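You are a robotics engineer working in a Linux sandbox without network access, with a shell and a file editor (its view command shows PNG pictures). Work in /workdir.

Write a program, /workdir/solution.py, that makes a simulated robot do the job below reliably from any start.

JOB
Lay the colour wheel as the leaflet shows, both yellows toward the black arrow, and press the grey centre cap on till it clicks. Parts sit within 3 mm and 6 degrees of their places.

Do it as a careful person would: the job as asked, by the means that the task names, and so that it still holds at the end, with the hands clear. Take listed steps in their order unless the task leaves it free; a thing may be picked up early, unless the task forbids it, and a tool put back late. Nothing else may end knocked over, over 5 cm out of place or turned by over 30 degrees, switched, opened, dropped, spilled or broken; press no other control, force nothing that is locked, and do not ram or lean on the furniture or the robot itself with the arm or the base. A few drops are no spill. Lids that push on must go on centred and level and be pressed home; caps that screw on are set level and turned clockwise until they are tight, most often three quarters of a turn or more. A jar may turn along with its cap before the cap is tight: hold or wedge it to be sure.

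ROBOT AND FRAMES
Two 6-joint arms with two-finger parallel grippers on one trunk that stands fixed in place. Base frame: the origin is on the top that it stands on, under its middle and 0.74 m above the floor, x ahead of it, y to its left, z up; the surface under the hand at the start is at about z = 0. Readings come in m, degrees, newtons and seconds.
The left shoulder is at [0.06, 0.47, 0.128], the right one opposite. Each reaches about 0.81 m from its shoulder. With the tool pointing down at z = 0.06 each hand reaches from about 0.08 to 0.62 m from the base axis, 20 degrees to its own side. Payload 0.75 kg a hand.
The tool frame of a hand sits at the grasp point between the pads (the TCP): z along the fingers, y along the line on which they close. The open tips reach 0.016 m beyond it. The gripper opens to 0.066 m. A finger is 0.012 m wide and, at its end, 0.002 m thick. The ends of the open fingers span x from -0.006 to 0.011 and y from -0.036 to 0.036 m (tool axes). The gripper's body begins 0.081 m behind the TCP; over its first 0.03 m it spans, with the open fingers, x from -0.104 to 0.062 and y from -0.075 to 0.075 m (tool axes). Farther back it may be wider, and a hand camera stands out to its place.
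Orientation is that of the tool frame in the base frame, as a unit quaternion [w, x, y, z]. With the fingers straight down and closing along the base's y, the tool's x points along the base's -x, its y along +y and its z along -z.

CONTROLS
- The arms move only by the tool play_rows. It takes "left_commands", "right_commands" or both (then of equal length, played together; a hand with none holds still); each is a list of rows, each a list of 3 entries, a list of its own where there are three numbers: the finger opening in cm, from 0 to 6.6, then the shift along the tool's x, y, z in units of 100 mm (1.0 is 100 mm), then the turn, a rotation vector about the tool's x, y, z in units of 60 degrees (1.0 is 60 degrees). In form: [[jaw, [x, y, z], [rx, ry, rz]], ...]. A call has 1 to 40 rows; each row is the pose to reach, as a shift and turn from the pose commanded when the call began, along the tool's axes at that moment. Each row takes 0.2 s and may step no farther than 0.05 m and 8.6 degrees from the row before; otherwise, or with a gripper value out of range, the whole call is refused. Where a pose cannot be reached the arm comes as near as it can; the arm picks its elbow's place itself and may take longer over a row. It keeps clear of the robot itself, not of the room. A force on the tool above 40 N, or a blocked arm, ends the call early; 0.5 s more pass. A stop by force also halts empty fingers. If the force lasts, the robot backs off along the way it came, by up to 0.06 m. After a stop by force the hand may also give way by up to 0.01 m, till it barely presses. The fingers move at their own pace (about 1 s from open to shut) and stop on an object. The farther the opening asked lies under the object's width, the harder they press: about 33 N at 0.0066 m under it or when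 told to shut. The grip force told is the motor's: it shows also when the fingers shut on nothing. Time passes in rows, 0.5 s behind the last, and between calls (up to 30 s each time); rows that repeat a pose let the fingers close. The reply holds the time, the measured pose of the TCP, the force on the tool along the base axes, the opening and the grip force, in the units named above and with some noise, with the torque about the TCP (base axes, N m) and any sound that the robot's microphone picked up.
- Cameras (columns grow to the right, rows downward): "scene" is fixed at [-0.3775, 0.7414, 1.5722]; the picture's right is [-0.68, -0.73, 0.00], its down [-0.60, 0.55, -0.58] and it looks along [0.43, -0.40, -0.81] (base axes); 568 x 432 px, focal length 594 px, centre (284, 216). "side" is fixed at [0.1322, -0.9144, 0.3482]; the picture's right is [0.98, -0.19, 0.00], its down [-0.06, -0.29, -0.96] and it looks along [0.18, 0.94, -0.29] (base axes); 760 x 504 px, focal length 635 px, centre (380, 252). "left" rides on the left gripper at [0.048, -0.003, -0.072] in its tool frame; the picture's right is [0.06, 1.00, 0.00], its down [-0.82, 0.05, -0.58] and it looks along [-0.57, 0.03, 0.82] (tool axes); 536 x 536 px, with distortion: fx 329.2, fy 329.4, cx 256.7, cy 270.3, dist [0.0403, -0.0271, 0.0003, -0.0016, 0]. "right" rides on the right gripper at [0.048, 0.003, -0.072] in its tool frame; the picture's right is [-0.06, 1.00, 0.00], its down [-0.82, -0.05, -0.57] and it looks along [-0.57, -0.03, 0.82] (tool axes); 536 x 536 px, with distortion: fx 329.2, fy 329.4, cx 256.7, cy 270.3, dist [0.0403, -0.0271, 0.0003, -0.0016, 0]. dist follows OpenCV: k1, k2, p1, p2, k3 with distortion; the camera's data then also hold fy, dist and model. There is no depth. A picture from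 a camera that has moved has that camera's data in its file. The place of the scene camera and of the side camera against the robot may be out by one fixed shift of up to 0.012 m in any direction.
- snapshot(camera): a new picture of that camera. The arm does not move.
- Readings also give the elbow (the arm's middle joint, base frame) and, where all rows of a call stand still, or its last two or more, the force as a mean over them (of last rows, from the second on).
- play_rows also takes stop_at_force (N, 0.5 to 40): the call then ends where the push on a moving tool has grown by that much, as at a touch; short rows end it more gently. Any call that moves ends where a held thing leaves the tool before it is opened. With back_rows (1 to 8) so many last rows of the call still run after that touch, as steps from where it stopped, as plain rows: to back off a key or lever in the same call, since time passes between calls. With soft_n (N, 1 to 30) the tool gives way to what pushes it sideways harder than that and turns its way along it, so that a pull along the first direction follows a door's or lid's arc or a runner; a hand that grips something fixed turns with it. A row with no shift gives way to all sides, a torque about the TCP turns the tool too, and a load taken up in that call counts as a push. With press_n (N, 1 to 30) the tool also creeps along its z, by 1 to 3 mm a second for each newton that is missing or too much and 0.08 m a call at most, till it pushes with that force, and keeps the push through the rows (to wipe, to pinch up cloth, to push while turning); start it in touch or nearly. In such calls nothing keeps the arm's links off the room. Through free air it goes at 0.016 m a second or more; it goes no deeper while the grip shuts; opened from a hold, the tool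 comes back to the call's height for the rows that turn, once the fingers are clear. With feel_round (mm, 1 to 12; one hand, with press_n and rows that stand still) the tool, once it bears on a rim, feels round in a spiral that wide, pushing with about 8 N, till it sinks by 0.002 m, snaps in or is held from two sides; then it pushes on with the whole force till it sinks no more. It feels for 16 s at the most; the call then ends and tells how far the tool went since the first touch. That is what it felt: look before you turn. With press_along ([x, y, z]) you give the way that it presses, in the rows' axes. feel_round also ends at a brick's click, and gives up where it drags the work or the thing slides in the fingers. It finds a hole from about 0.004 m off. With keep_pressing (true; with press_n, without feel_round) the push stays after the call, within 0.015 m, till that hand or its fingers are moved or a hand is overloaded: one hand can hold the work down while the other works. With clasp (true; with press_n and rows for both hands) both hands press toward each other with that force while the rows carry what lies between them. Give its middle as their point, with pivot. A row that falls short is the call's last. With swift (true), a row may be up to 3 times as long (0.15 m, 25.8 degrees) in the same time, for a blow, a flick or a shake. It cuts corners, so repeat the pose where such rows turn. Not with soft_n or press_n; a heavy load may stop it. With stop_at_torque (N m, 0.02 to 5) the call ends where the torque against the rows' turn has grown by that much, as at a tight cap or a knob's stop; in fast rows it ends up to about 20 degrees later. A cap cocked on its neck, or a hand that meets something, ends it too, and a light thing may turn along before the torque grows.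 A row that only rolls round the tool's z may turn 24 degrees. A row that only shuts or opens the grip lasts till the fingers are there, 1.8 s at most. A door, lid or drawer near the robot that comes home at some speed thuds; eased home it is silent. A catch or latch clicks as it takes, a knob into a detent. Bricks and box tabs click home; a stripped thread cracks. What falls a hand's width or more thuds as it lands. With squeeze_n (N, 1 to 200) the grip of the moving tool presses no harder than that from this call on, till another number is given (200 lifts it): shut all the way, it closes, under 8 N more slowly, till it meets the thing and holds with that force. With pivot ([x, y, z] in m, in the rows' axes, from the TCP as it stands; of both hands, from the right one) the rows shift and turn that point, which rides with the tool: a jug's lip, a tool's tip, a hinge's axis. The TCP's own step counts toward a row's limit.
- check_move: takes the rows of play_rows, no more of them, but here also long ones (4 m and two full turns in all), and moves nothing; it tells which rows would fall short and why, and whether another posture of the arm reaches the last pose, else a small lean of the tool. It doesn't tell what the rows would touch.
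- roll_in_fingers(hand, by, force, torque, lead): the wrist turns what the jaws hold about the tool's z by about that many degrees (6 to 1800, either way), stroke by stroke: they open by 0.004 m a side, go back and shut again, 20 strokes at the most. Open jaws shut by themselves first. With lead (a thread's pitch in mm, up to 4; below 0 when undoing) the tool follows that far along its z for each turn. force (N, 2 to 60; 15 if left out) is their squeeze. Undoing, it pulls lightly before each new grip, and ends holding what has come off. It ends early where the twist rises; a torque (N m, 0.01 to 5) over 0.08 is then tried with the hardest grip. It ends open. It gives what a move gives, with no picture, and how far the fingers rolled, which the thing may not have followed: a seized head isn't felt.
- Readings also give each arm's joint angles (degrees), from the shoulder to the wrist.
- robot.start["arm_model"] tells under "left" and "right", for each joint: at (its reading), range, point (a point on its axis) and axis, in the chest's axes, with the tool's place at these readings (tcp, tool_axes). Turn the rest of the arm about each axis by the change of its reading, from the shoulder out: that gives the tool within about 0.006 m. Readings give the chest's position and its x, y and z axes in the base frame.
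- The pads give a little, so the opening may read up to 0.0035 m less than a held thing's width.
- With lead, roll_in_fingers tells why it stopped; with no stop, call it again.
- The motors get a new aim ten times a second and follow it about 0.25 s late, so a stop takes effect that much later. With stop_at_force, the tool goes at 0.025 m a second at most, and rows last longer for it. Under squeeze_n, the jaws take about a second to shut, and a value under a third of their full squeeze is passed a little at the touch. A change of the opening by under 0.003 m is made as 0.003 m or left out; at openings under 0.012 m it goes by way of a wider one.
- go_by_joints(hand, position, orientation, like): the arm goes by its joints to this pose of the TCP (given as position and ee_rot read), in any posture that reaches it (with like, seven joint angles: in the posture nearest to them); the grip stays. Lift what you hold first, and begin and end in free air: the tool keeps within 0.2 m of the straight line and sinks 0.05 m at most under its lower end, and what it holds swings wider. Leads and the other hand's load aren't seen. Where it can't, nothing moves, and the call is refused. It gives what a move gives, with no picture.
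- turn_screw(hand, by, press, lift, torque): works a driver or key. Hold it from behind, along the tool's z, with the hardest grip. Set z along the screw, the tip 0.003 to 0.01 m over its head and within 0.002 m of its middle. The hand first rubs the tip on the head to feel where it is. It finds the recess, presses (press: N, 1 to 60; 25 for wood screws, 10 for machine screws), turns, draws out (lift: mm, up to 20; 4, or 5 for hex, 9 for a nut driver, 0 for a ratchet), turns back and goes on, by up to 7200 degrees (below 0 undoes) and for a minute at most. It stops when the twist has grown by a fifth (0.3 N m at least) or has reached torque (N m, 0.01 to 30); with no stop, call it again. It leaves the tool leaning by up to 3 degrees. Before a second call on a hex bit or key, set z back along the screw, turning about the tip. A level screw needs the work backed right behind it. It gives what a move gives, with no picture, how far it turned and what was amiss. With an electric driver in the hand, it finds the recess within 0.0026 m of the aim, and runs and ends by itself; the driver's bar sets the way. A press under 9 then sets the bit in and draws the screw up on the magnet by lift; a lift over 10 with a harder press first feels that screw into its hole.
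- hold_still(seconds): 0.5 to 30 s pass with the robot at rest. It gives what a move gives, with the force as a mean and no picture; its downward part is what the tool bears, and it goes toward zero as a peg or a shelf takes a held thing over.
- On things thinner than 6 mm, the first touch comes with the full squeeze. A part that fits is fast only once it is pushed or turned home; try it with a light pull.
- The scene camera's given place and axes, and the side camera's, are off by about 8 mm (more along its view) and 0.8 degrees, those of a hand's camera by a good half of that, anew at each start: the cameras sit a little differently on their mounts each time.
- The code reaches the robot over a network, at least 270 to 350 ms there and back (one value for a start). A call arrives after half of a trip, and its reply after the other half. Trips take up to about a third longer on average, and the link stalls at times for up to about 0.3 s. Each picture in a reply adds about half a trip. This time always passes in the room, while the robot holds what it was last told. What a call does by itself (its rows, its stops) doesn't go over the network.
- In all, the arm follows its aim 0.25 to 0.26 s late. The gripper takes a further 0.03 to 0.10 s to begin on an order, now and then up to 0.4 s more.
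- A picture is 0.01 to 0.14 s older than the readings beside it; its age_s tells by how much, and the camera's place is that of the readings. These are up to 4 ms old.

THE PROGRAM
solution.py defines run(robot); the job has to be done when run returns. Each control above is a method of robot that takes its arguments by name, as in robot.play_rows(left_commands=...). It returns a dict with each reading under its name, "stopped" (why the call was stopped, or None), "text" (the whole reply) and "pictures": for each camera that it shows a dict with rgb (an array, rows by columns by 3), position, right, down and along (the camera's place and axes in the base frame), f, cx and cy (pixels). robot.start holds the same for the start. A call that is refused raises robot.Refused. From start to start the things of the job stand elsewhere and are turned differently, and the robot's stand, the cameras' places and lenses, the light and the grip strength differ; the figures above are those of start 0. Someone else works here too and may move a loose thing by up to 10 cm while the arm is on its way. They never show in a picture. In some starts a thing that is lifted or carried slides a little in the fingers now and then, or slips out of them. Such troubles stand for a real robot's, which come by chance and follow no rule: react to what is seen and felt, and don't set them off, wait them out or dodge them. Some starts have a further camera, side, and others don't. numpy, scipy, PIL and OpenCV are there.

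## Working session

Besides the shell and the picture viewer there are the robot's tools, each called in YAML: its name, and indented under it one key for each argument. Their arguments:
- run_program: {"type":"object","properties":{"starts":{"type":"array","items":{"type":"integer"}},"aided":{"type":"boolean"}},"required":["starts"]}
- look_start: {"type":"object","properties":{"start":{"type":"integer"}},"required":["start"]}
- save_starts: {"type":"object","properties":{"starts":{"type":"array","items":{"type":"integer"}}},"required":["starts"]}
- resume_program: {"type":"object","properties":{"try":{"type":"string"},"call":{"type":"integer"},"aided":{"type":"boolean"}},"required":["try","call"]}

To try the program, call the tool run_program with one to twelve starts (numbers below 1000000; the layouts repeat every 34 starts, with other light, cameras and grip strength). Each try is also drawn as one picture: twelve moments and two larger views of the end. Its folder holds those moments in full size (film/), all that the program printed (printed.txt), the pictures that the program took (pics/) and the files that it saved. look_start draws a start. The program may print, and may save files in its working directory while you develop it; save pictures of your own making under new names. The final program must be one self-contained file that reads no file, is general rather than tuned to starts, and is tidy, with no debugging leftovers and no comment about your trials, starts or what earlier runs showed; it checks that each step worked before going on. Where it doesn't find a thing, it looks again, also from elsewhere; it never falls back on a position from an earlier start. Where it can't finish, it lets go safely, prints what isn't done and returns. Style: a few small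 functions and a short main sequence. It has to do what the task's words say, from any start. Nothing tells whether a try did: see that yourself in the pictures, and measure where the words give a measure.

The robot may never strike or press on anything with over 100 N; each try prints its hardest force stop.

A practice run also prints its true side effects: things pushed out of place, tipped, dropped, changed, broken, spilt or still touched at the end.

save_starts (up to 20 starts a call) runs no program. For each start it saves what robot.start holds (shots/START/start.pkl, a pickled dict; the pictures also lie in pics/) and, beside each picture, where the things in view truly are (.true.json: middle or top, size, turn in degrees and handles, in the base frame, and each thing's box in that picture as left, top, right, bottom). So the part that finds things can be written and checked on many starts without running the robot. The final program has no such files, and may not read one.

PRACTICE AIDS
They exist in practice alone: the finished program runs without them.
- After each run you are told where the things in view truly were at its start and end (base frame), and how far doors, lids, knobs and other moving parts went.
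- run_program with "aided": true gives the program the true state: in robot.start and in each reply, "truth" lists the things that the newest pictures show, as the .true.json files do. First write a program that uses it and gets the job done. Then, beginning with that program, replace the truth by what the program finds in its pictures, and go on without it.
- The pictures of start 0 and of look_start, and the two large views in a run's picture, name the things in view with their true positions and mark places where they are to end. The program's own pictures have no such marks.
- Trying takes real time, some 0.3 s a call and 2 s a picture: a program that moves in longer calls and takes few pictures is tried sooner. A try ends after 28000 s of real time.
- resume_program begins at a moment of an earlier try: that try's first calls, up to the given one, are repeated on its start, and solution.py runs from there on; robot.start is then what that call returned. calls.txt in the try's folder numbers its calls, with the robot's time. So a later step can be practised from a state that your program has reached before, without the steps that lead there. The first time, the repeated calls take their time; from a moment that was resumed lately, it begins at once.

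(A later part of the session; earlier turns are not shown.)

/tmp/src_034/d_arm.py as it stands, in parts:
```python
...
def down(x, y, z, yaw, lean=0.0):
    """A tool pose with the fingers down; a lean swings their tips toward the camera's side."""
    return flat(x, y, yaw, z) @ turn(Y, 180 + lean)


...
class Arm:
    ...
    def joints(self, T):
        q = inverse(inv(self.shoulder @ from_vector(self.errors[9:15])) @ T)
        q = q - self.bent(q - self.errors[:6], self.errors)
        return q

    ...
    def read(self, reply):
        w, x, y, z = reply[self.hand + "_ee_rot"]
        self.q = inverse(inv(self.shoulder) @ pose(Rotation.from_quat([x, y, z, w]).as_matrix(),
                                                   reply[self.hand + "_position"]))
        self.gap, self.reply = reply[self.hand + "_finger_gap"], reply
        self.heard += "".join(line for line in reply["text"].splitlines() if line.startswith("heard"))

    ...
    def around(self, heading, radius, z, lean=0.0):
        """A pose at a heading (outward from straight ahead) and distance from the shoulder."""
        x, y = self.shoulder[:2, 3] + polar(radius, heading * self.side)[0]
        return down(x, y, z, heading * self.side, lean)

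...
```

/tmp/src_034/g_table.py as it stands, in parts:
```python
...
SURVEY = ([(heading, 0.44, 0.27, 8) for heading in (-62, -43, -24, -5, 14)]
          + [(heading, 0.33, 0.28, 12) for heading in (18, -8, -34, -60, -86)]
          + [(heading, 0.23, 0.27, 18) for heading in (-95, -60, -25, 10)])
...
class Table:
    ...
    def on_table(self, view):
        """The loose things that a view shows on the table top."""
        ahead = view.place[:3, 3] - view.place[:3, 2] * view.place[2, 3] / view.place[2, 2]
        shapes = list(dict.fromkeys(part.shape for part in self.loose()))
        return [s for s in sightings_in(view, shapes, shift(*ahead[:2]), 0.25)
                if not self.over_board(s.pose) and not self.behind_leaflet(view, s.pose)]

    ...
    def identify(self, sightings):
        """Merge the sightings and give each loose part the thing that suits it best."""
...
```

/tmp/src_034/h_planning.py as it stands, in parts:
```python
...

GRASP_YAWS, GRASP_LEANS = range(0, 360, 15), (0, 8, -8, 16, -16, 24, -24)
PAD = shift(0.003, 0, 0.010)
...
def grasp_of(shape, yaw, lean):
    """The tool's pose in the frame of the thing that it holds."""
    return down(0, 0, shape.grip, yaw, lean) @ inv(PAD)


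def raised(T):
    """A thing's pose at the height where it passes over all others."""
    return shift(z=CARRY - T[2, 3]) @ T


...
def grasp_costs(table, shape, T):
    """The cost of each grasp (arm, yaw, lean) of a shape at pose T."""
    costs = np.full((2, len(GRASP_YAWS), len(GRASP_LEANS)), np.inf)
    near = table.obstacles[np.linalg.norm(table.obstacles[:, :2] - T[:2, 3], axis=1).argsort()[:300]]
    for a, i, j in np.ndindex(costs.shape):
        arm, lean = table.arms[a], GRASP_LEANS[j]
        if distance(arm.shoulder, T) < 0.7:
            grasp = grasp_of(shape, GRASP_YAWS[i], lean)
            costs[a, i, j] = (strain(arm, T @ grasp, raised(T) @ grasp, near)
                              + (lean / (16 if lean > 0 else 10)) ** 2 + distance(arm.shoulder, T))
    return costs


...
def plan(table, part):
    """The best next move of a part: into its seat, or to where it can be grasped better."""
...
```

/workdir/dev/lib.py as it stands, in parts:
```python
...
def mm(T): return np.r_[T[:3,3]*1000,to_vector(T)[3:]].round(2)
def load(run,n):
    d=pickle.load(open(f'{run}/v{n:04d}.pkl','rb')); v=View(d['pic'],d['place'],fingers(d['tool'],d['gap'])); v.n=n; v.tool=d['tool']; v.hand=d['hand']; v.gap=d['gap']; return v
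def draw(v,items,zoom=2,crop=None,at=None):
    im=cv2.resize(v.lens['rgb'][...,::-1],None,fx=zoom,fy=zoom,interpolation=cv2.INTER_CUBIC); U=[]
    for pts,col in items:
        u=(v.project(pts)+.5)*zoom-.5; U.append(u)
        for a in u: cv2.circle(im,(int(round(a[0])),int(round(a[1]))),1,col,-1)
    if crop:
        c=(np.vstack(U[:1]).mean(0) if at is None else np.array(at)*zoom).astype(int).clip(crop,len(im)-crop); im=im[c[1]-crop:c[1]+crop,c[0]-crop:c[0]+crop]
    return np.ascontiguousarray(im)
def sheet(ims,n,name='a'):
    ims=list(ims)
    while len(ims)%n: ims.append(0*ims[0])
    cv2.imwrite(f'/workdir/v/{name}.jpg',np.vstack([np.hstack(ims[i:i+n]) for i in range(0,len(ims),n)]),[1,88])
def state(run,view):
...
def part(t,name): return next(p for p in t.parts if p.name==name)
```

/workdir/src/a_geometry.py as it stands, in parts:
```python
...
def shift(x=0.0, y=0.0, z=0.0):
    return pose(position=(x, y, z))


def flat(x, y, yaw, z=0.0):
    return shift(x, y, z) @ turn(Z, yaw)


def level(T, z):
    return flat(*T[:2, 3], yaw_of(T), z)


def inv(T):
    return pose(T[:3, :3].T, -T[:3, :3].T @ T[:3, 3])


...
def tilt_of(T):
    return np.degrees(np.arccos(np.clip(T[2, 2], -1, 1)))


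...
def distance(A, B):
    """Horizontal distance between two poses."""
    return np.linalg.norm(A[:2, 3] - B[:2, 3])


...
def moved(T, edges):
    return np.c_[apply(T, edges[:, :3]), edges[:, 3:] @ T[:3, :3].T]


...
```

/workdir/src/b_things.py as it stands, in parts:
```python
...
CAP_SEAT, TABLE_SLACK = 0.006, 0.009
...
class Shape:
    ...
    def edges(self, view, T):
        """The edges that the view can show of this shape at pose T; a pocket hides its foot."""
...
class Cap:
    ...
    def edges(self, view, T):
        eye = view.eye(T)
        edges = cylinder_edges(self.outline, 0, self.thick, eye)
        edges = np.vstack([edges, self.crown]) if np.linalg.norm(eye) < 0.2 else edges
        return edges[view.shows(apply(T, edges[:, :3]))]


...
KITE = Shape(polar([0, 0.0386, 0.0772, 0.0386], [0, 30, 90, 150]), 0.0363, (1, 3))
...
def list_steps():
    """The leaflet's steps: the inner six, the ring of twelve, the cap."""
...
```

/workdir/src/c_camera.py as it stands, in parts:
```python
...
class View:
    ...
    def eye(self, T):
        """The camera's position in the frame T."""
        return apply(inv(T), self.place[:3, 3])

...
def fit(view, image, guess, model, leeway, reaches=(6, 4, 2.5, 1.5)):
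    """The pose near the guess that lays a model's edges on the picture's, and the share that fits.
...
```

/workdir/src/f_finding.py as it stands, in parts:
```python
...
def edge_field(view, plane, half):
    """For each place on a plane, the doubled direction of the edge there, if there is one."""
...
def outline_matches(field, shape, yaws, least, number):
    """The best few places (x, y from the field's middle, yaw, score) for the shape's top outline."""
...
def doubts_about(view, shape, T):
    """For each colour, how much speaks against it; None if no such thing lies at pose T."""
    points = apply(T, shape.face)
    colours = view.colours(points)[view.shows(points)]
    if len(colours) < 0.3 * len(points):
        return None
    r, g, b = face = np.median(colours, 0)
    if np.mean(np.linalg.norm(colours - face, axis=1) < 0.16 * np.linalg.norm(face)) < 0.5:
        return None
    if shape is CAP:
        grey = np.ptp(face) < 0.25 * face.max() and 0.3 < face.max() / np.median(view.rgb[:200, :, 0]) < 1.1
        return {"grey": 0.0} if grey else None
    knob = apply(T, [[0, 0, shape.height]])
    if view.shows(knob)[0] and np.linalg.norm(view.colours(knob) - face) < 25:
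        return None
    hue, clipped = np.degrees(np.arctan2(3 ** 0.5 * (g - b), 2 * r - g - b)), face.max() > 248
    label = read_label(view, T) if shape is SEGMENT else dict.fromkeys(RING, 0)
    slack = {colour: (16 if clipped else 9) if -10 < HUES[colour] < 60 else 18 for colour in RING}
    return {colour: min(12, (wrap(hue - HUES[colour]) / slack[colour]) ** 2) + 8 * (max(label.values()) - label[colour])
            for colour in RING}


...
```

View /workdir/runs/036_start59/film.png

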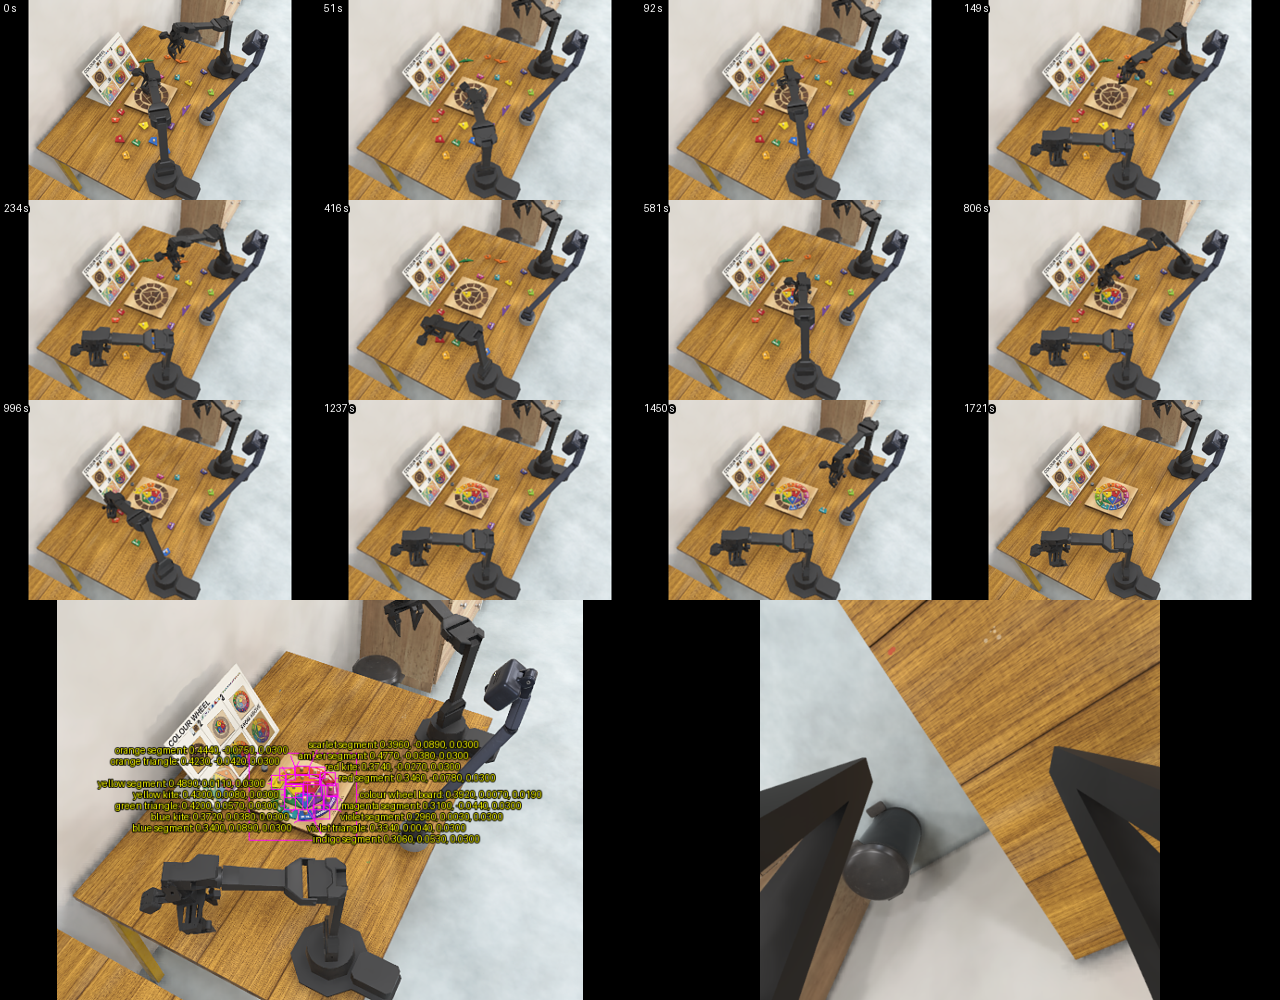

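```bash
cd /workdir; cat > /tmp/s.py <<'E'
exec(open('/workdir/dev/lib.py').read())
import json
R=[]
for d in sorted(glob.glob('/workdir/runs/0[23]*')):
    f=sorted(glob.glob(d+'/state*.pkl'))
    if not f: continue
    s=pickle.load(open(f[0],'rb'))
    if len(s['parts'])!=19: continue
    for (T,_),p in zip(s['parts'],sum(list_steps(),[])):
        if T is not None: R.append((round(min(np.hypot(T[0,3]-.06,T[1,3]-y) for y in(.47,-.47)),3),int(d.split('start')[1])%34,p.name,T[:2,3].round(2).tolist()))
print(sorted({r[1] for r in R}))
seen=set()
for r in sorted(R,reverse=True):
    if r[1:3] not in seen and len(seen)<14: seen.add(r[1:3]); print(r)
E
python3 /tmp/s.py; ls shots | tr '\n' ' '; ls runs/036_start59/film runs/036_start59/pics | head -30; python3 - <<'E'
import cv2
a=cv2.imread('/workdir/start0/pics/000_side.png'); print(a.shape); cv2.imwrite('/workdir/v/a.jpg',cv2.resize(((a/255.)**.55*255).astype('uint8'),None,fx=2,fy=2,interpolation=cv2.INTER_CUBIC))
E
```

```text
[0, 1, 2, 3, 4, 5, 6, 7, 8, 9, 10, 11, 12, 13, 14, 15, 16, 17, 18, 19, 20, 21, 22, 23, 24, 25, 26, 27, 28, 29, 30, 32]
(np.float64(0.669), 25, 'grey cap', [0.57, -0.04])
(np.float64(0.654), 14, 'grey cap', [0.57, 0.06])
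(np.float64(0.653), 30, 'grey cap', [0.56, 0.05])
(np.float64(0.651), 24, 'grey cap', [0.57, -0.07])
(np.float64(0.637), 11, 'yellow segment', [0.55, 0.06])
(np.float64(0.636), 32, 'grey cap', [0.58, 0.1])
(np.float64(0.629), 0, 'yellow kite', [0.67, 0.3])
(np.float64(0.621), 17, 'blue segment', [0.5, 0.04])
(np.float64(0.613), 1, 'orange segment', [0.62, -0.23])
(np.float64(0.612), 32, 'orange triangle', [0.58, -0.14])
(np.float64(0.608), 27, 'blue segment', [0.61, 0.21])
(np.float64(0.603), 6, 'grey cap', [0.52, 0.08])
(np.float64(0.602), 24, 'red kite', [0.64, 0.3])
(np.float64(0.599), 21, 'green triangle', [0.61, -0.24])
0 1 10 11 12 13 14 15 16 17 18 19 2 20 21 22 23 24 25 26 27 28 29 3 30 31 32 33 4 5 6 7 8 9 runs/036_start59/film:
00_0s.png
01_51s.png
02_92s.png
03_149s.png
04_234s.png
05_416s.png
06_581s.png
07_806s.png
08_996s.png
09_1237s.png
10_1450s.png
11_1721s.png

runs/036_start59/pics:
000_left.json
000_left.png
000_right.json
000_right.png
000_scene.json
000_scene.png
000_side.json
000_side.png
008_left.json
008_left.png
012_left.json
012_left.png
016_left.json
016_left.png
020_left.json
(504, 760, 3)
```

View /workdir/v/a.jpg

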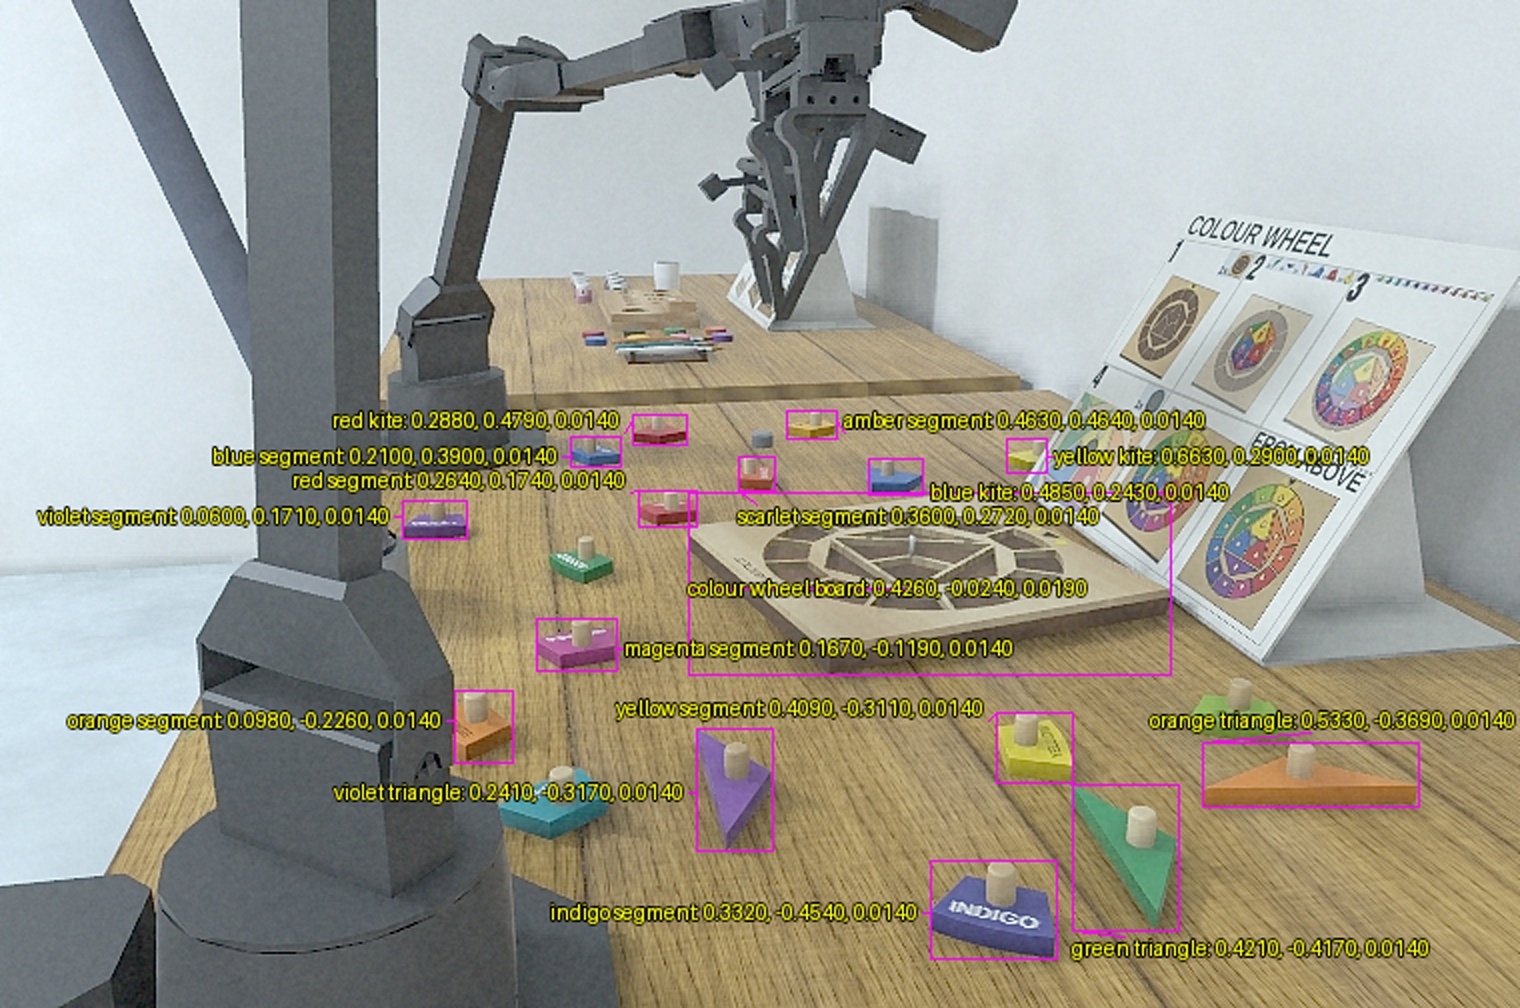

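```bash
cd /workdir; cat > /tmp/s.py <<'E'
exec(open('/workdir/dev/lib.py').read())
d='/workdir/runs/036_start58'; ims=[]
for n in (61,72,94):
    v=load(d,n); t=state(d,n); p=part(t,'red kite'); T=level(p.pose,0)
    f=edge_field(v,T@shift(z=.01),0.02+KITE.size); m=outline_matches(f,KITE,range(-12,13,3),0.2,4); print(n,np.array(m))
    for x,y,yaw,s in m[:1]:
        G=T@flat(x,y,yaw); px=0.0016*v.lens['f']/np.linalg.norm(v.eye(G)); F,sh=fit(v,v.contrast,G,lambda T:KITE.edges(v,T),(.004,.004,.5,4),(1+2*px,1+px,2,1.5)); dd=doubts_about(v,KITE,F); print(sh,mm(inv(T)@F),dd and {k:round(x,1) for k,x in dd.items() if x<8},doubts_about(v,KITE,G) is None)
    e=moved(T,KITE.edges(v,T)); ims.append(draw(v,[(e[:,:3],(0,255,0))],1.2))
sheet(ims,3)
E
python3 /tmp/s.py; grep -h "^grey cap" runs/03[3456]_start{48,58,64,66}/log.txt
```

```text
61 [[0.   0.   0.   0.89]]
1.0 [ 0.01  1.12  1.32  0.17 -0.04  0.04] None True
72 [[0.  0.  0.  0.9]]
1.0 [-0.11  0.99  1.57  0.17 -0.    0.04] None True
94 [[0.   0.   0.   0.89]]
1.0 [0.32 1.2  1.83 0.17 0.01 0.09] {'orange': np.float32(7.6), 'scarlet': np.float32(1.4), 'red': np.float32(0.0), 'magenta': np.float32(2.5)} False
grey cap left True [171.61 -22.59  36.48] [ -49.   49.   60.  -25.   58. -124.]
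grey cap right True [-171.61  -22.59  -36.48] [ 62.  58.  45. -26.  82. -76.]
grey cap left True [171.61 -22.59  36.48] [ -48.   52.   55.  -23.   63. -112.]
grey cap left True [176.07  -0.    37.42] [ -46.   42.   73.  -23.   48. -121.]
```

View /workdir/v/a.jpg

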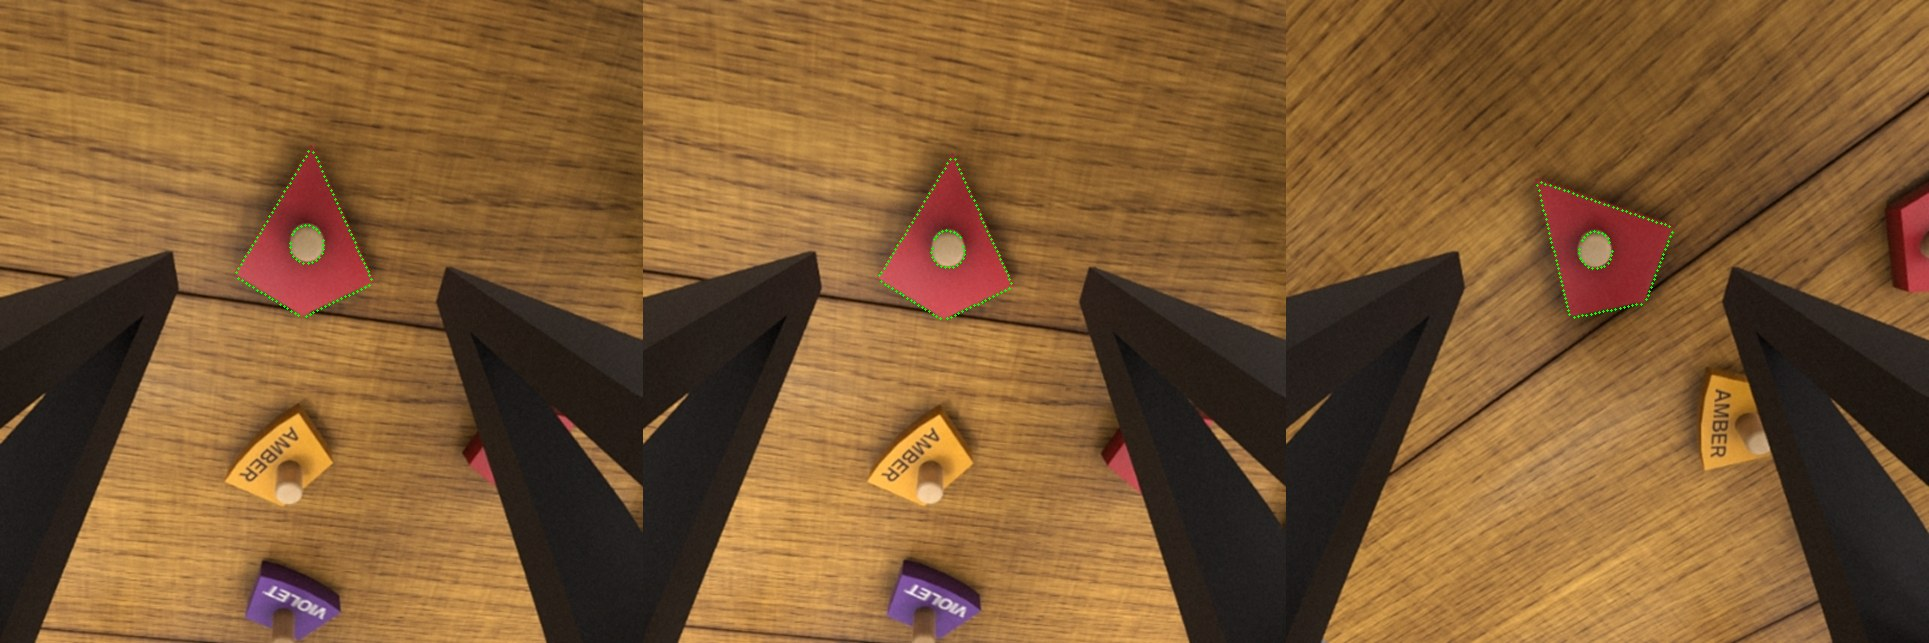

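```bash
cd /workdir; python3 - <<'E'
p='src/f_finding.py'; s=open(p).read()
s=s.replace("""    if np.mean(np.linalg.norm(colours - face, axis=1) < 0.16 * np.linalg.norm(face)) < 0.5:
""","""    shading = np.clip(colours @ face / (face @ face + 1), 0.8, 1.25)
    if np.median(np.linalg.norm(colours - np.outer(shading, face), axis=1)) > 0.14 * np.linalg.norm(face):
""")
open(p,'w').write(s)
p='src/h_planning.py'; s=open(p).read()
s=s.replace("(0, 8, -8, 16, -16, 24, -24)","(0, 8, -8, 16, -16, 24, -24, -30, -36)")
s=s.replace("""    \"\"\"The tool's pose in the frame of the thing that it holds.\"\"\"
    return down(0, 0, shape.grip, yaw, lean) @ inv(PAD)""","""    \"\"\"The tool's pose in the frame of the thing that it holds; leaning fingers take it higher up.\"\"\"
    return down(0, 0, shape.grip + 0.00015 * max(0, abs(lean) - 20), yaw, lean) @ inv(PAD)""")
s=s.replace("if distance(arm.shoulder, T) < 0.7:","if distance(arm.shoulder, T) < 0.75 and (abs(lean) < 25 or T[2, 3] < TABLE_SLACK):")
open(p,'w').write(s)
E
cat > dev/ident.py <<'E'
exec(open('/workdir/dev/lib.py').read())
for d in sorted(sum([glob.glob('/workdir/runs/%s*'%a) for a in sys.argv[1:]],[])):
    f=sorted(glob.glob(d+'/state*.pkl'))
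    if not f: continue
    nv=pickle.load(open(f[0],'rb'))['nv']; t=state(d,nv); old=[p.pose for p in t.parts]; S=[]; k=0
    for p in t.parts: p.pose=None
    for n in range(nv):
        v=load(d,n); arm=t.arms[v.hand=='right']
        if min(np.linalg.norm((arm.around(*pl)-v.tool)[:3]*[.2,.2,.2,1]) for pl in SURVEY)<0.035: S+=t.on_table(v); k+=1
    t.identify(S)
    bad=[p.name for p,T in zip(t.parts,old) if p.pose is None or T is None or distance(p.pose,T)>.012]
    stray=[s for s in S if all(T is None or distance(s.pose,T)>.022 for T in old)]
    print(d[14:],k,len(S),'stray',len(stray),[round(float(s.weight),2) for s in sorted(stray,key=lambda s:-s.weight)[:3]],bad,flush=True)
E
export OMP_NUM_THREADS=1 OPENBLAS_NUM_THREADS=1; python3 dev/ident.py 034 036_start6 > /tmp/o1 & python3 dev/ident.py 035 036_start5 033 > /tmp/o2; wait; cat /tmp/o1 /tmp/o2; cat > /tmp/s.py <<'E'
exec(open('/workdir/dev/lib.py').read())
t=state('/workdir/runs/036_start59',999); p=t.parts[-1]
for x,y in ((.571,-.039),(.58,-.01),(.59,0),(.6,0),(.72,.3)):
    p.pose=shift(x,y); m=plan(t,p); print(round(min(distance(a.shoulder,p.pose) for a in t.arms),3),m and (m.arm.hand,m.final,round(180-tilt_of(m.grasp)),m.arm.joints(raised(p.pose)@m.grasp).round(),mm(m.goal)[:2]))
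E
python3 /tmp/s.py
```

```text
Still running in the background as job /tmp/bash_jobs.1000/7d6985ce68a7 (pid 8896).
```

```bash
cat /tmp/bash_jobs.1000/7d6985ce68a7/stdout /tmp/bash_jobs.1000/7d6985ce68a7/stderr
```

```text
034_start40 28 128 stray 20 [0.35, 0.34, 0.34] []
034_start42 28 116 stray 5 [0.49, 0.31, 0.29] []
034_start43 23 96 stray 8 [0.35, 0.33, 0.33] []
034_start44 28 121 stray 9 [0.3, 0.3, 0.3] []
034_start45 28 123 stray 18 [0.44, 0.43, 0.39] []
034_start46 28 124 stray 20 [0.46, 0.38, 0.38] []
034_start47 28 116 stray 14 [0.31, 0.3, 0.3] []
034_start49 28 129 stray 18 [0.5, 0.32, 0.31] []
036_start60 28 114 stray 15 [0.34, 0.33, 0.3] []
036_start61 28 110 stray 12 [0.31, 0.3, 0.3] []
036_start62 28 111 stray 7 [0.46, 0.34, 0.31] []
036_start63 28 119 stray 8 [0.43, 0.33, 0.3] []
036_start64 28 130 stray 15 [0.33, 0.32, 0.31] []
036_start66 28 134 stray 24 [0.34, 0.34, 0.34] []
033_start39 27 114 stray 10 [0.49, 0.32, 0.31] []
033_start41 28 114 stray 3 [0.52, 0.29, 0.29] []
033_start48 28 127 stray 14 [0.35, 0.34, 0.34] []
035_start50 28 112 stray 8 [0.44, 0.38, 0.35] []
035_start51 28 128 stray 21 [0.35, 0.34, 0.32] []
035_start52 28 118 stray 9 [0.33, 0.33, 0.32] []
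035_start53 28 122 stray 7 [0.34, 0.32, 0.3] []
035_start54 23 97 stray 9 [0.33, 0.32, 0.31] []
035_start55 28 118 stray 16 [0.49, 0.48, 0.32] []
035_start56 28 124 stray 11 [0.34, 0.34, 0.31] []
035_start57 28 110 stray 9 [0.45, 0.33, 0.31] []
036_start58 28 118 stray 15 [0.49, 0.33, 0.32] []
036_start59 28 120 stray 17 [0.33, 0.32, 0.31] []
0.668 ('right', False, 30, array([ 43.,  62.,  32., -11.,  56.,  11.]), array([160.,   0.]))
0.694 ('right', False, 36, array([ 45.,  65.,  27., -14.,  51.,  15.]), array([160.,   0.]))
0.708 None
0.716 None
0.682 ('left', False, 30, array([-14.,  66.,  24.,   0.,  60.,   0.]), array([160.,  40.]))
```

```bash
cd /workdir; ls; wc -l src/*.py; cat mk.sh; cat dev/dbg.py; cat dev/t_full.py
```

```text
__pycache__
dev
mk.sh
pics
runs
shots
solution.py
src
start0
tools_up.py
v
  126 src/a_geometry.py
   93 src/b_things.py
  137 src/c_camera.py
  202 src/d_arm.py
  156 src/e_board.py
  114 src/f_finding.py
  112 src/g_table.py
   95 src/h_planning.py
  155 src/i_handling.py
  137 src/j_seating.py
  123 src/k_main.py
 1450 total
#!/bin/bash
# mk.sh NAME [STATEFILE]
cd /workdir; cat src/[a-y]_*.py dev/dbg.py dev/t_$1.py > solution.py
[ -n "$2" ] && python3 -c "import base64,zlib,sys; print('_BLOB=%r'%base64.b64encode(zlib.compress(open('$2','rb').read())))" >> solution.py
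python3 -m py_compile solution.py && python3 -m pyflakes solution.py 2>/dev/null | head

# ---- debug
import pickle as _pk, sys as _sys, time as _time, os as _os
np.set_printoptions(precision=2,suppress=True,linewidth=200)
_LOG=open('log.txt','w')
def log(*a):
    print(*a,file=_LOG); _LOG.flush()
def mm(T): return np.r_[T[:3,3]*1000,to_vector(T)[3:]].round(2)
_NV=[0]
_look=Arm.look
def _look2(self):
    v=_look(self); v.n=_NV[0]; _NV[0]+=1; v.q=self.q.copy(); v.hand=self.hand; v.gap=self.gap; v.tool=self.tool()
    _pk.dump(dict(pic=v.lens,place=v.place,tool=v.tool,gap=v.gap,q=v.q,hand=v.hand),open('v%04d.pkl'%v.n,'wb'))
    return v
Arm.look=_look2
_T=[0.0]
class _Timed:
    def __init__(s,r): s._r=r; s.start=r.start; s.Refused=r.Refused
    def __getattr__(s,k):
        f=getattr(s._r,k)
        def g(**a):
            out=f(**a); _T[0]=out.get('time_s',_T[0]) if isinstance(out,dict) else _T[0]; _T.append(1); return out
        return g
_table_init=Table.__init__
def _table_init2(self,robot): _table_init(self,robot if isinstance(robot,_Timed) else _Timed(robot))
Table.__init__=_table_init2
def save_state(t):
    d=dict(arms=[{k:v for k,v in a.__dict__.items() if k not in('robot','reply')}|dict(reply={k:v for k,v in a.reply.items() if k not in ('pictures','truth')}) for a in t.arms],
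           parts=[(p.pose,p.seated) for p in t.parts],version=2,board=t.board.pose,leaflet=t.leaflet,obstacles=t.obstacles,working=[t.arms.index(a) for a in t.working],nv=_NV[0],calls=len(_T)-1)
    _pk.dump(d,open('state%04d.pkl'%(len(_T)-1),'wb')); return len(_T)-1
_lay=lay
def lay(table,part):
    log('== state',save_state(table),part.name); return _lay(table,part)
def restore(robot):
    import base64,zlib
    d=_pk.loads(zlib.decompress(base64.b64decode(_BLOB))); robot=_Timed(robot)
    init=Arm.__init__; it=iter(d['arms'])
    def fake(s,r,h): s.heard=''; s.__dict__.update(next(it)); s.robot=r
    Arm.__init__=fake; t=Table(robot); Arm.__init__=init
    for p,(T,s) in zip(t.parts,d['parts']): p.pose,p.seated=T,s
    t.board.pose,t.leaflet,t.obstacles=d['board'],d['leaflet'],d['obstacles']; t.working=[t.arms[i] for i in d['working']]
    _NV[0]=d['nv']; _T.extend([1]*d['calls']); return t
_run=run
def run(robot):
    t0=_time.time(); _run(robot); log('END', _T[0], len(_T), round(_time.time()-t0), round(_time.process_time()), __import__('resource').getrusage(0).ru_maxrss//1024)
_survey=survey
def survey(table):
    _survey(table)
    tr={t['name']:t for t in table.arms[0].robot.start.get('truth',[])}
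    log('WRONG',[(p.name,round(1000*np.linalg.norm(p.pose[:2,3]-tr[p.name]['centre'][:2]))) for p in table.parts if p.name in tr and p.pose is not None and np.linalg.norm(p.pose[:2,3]-tr[p.name]['centre'][:2])>.035])
```

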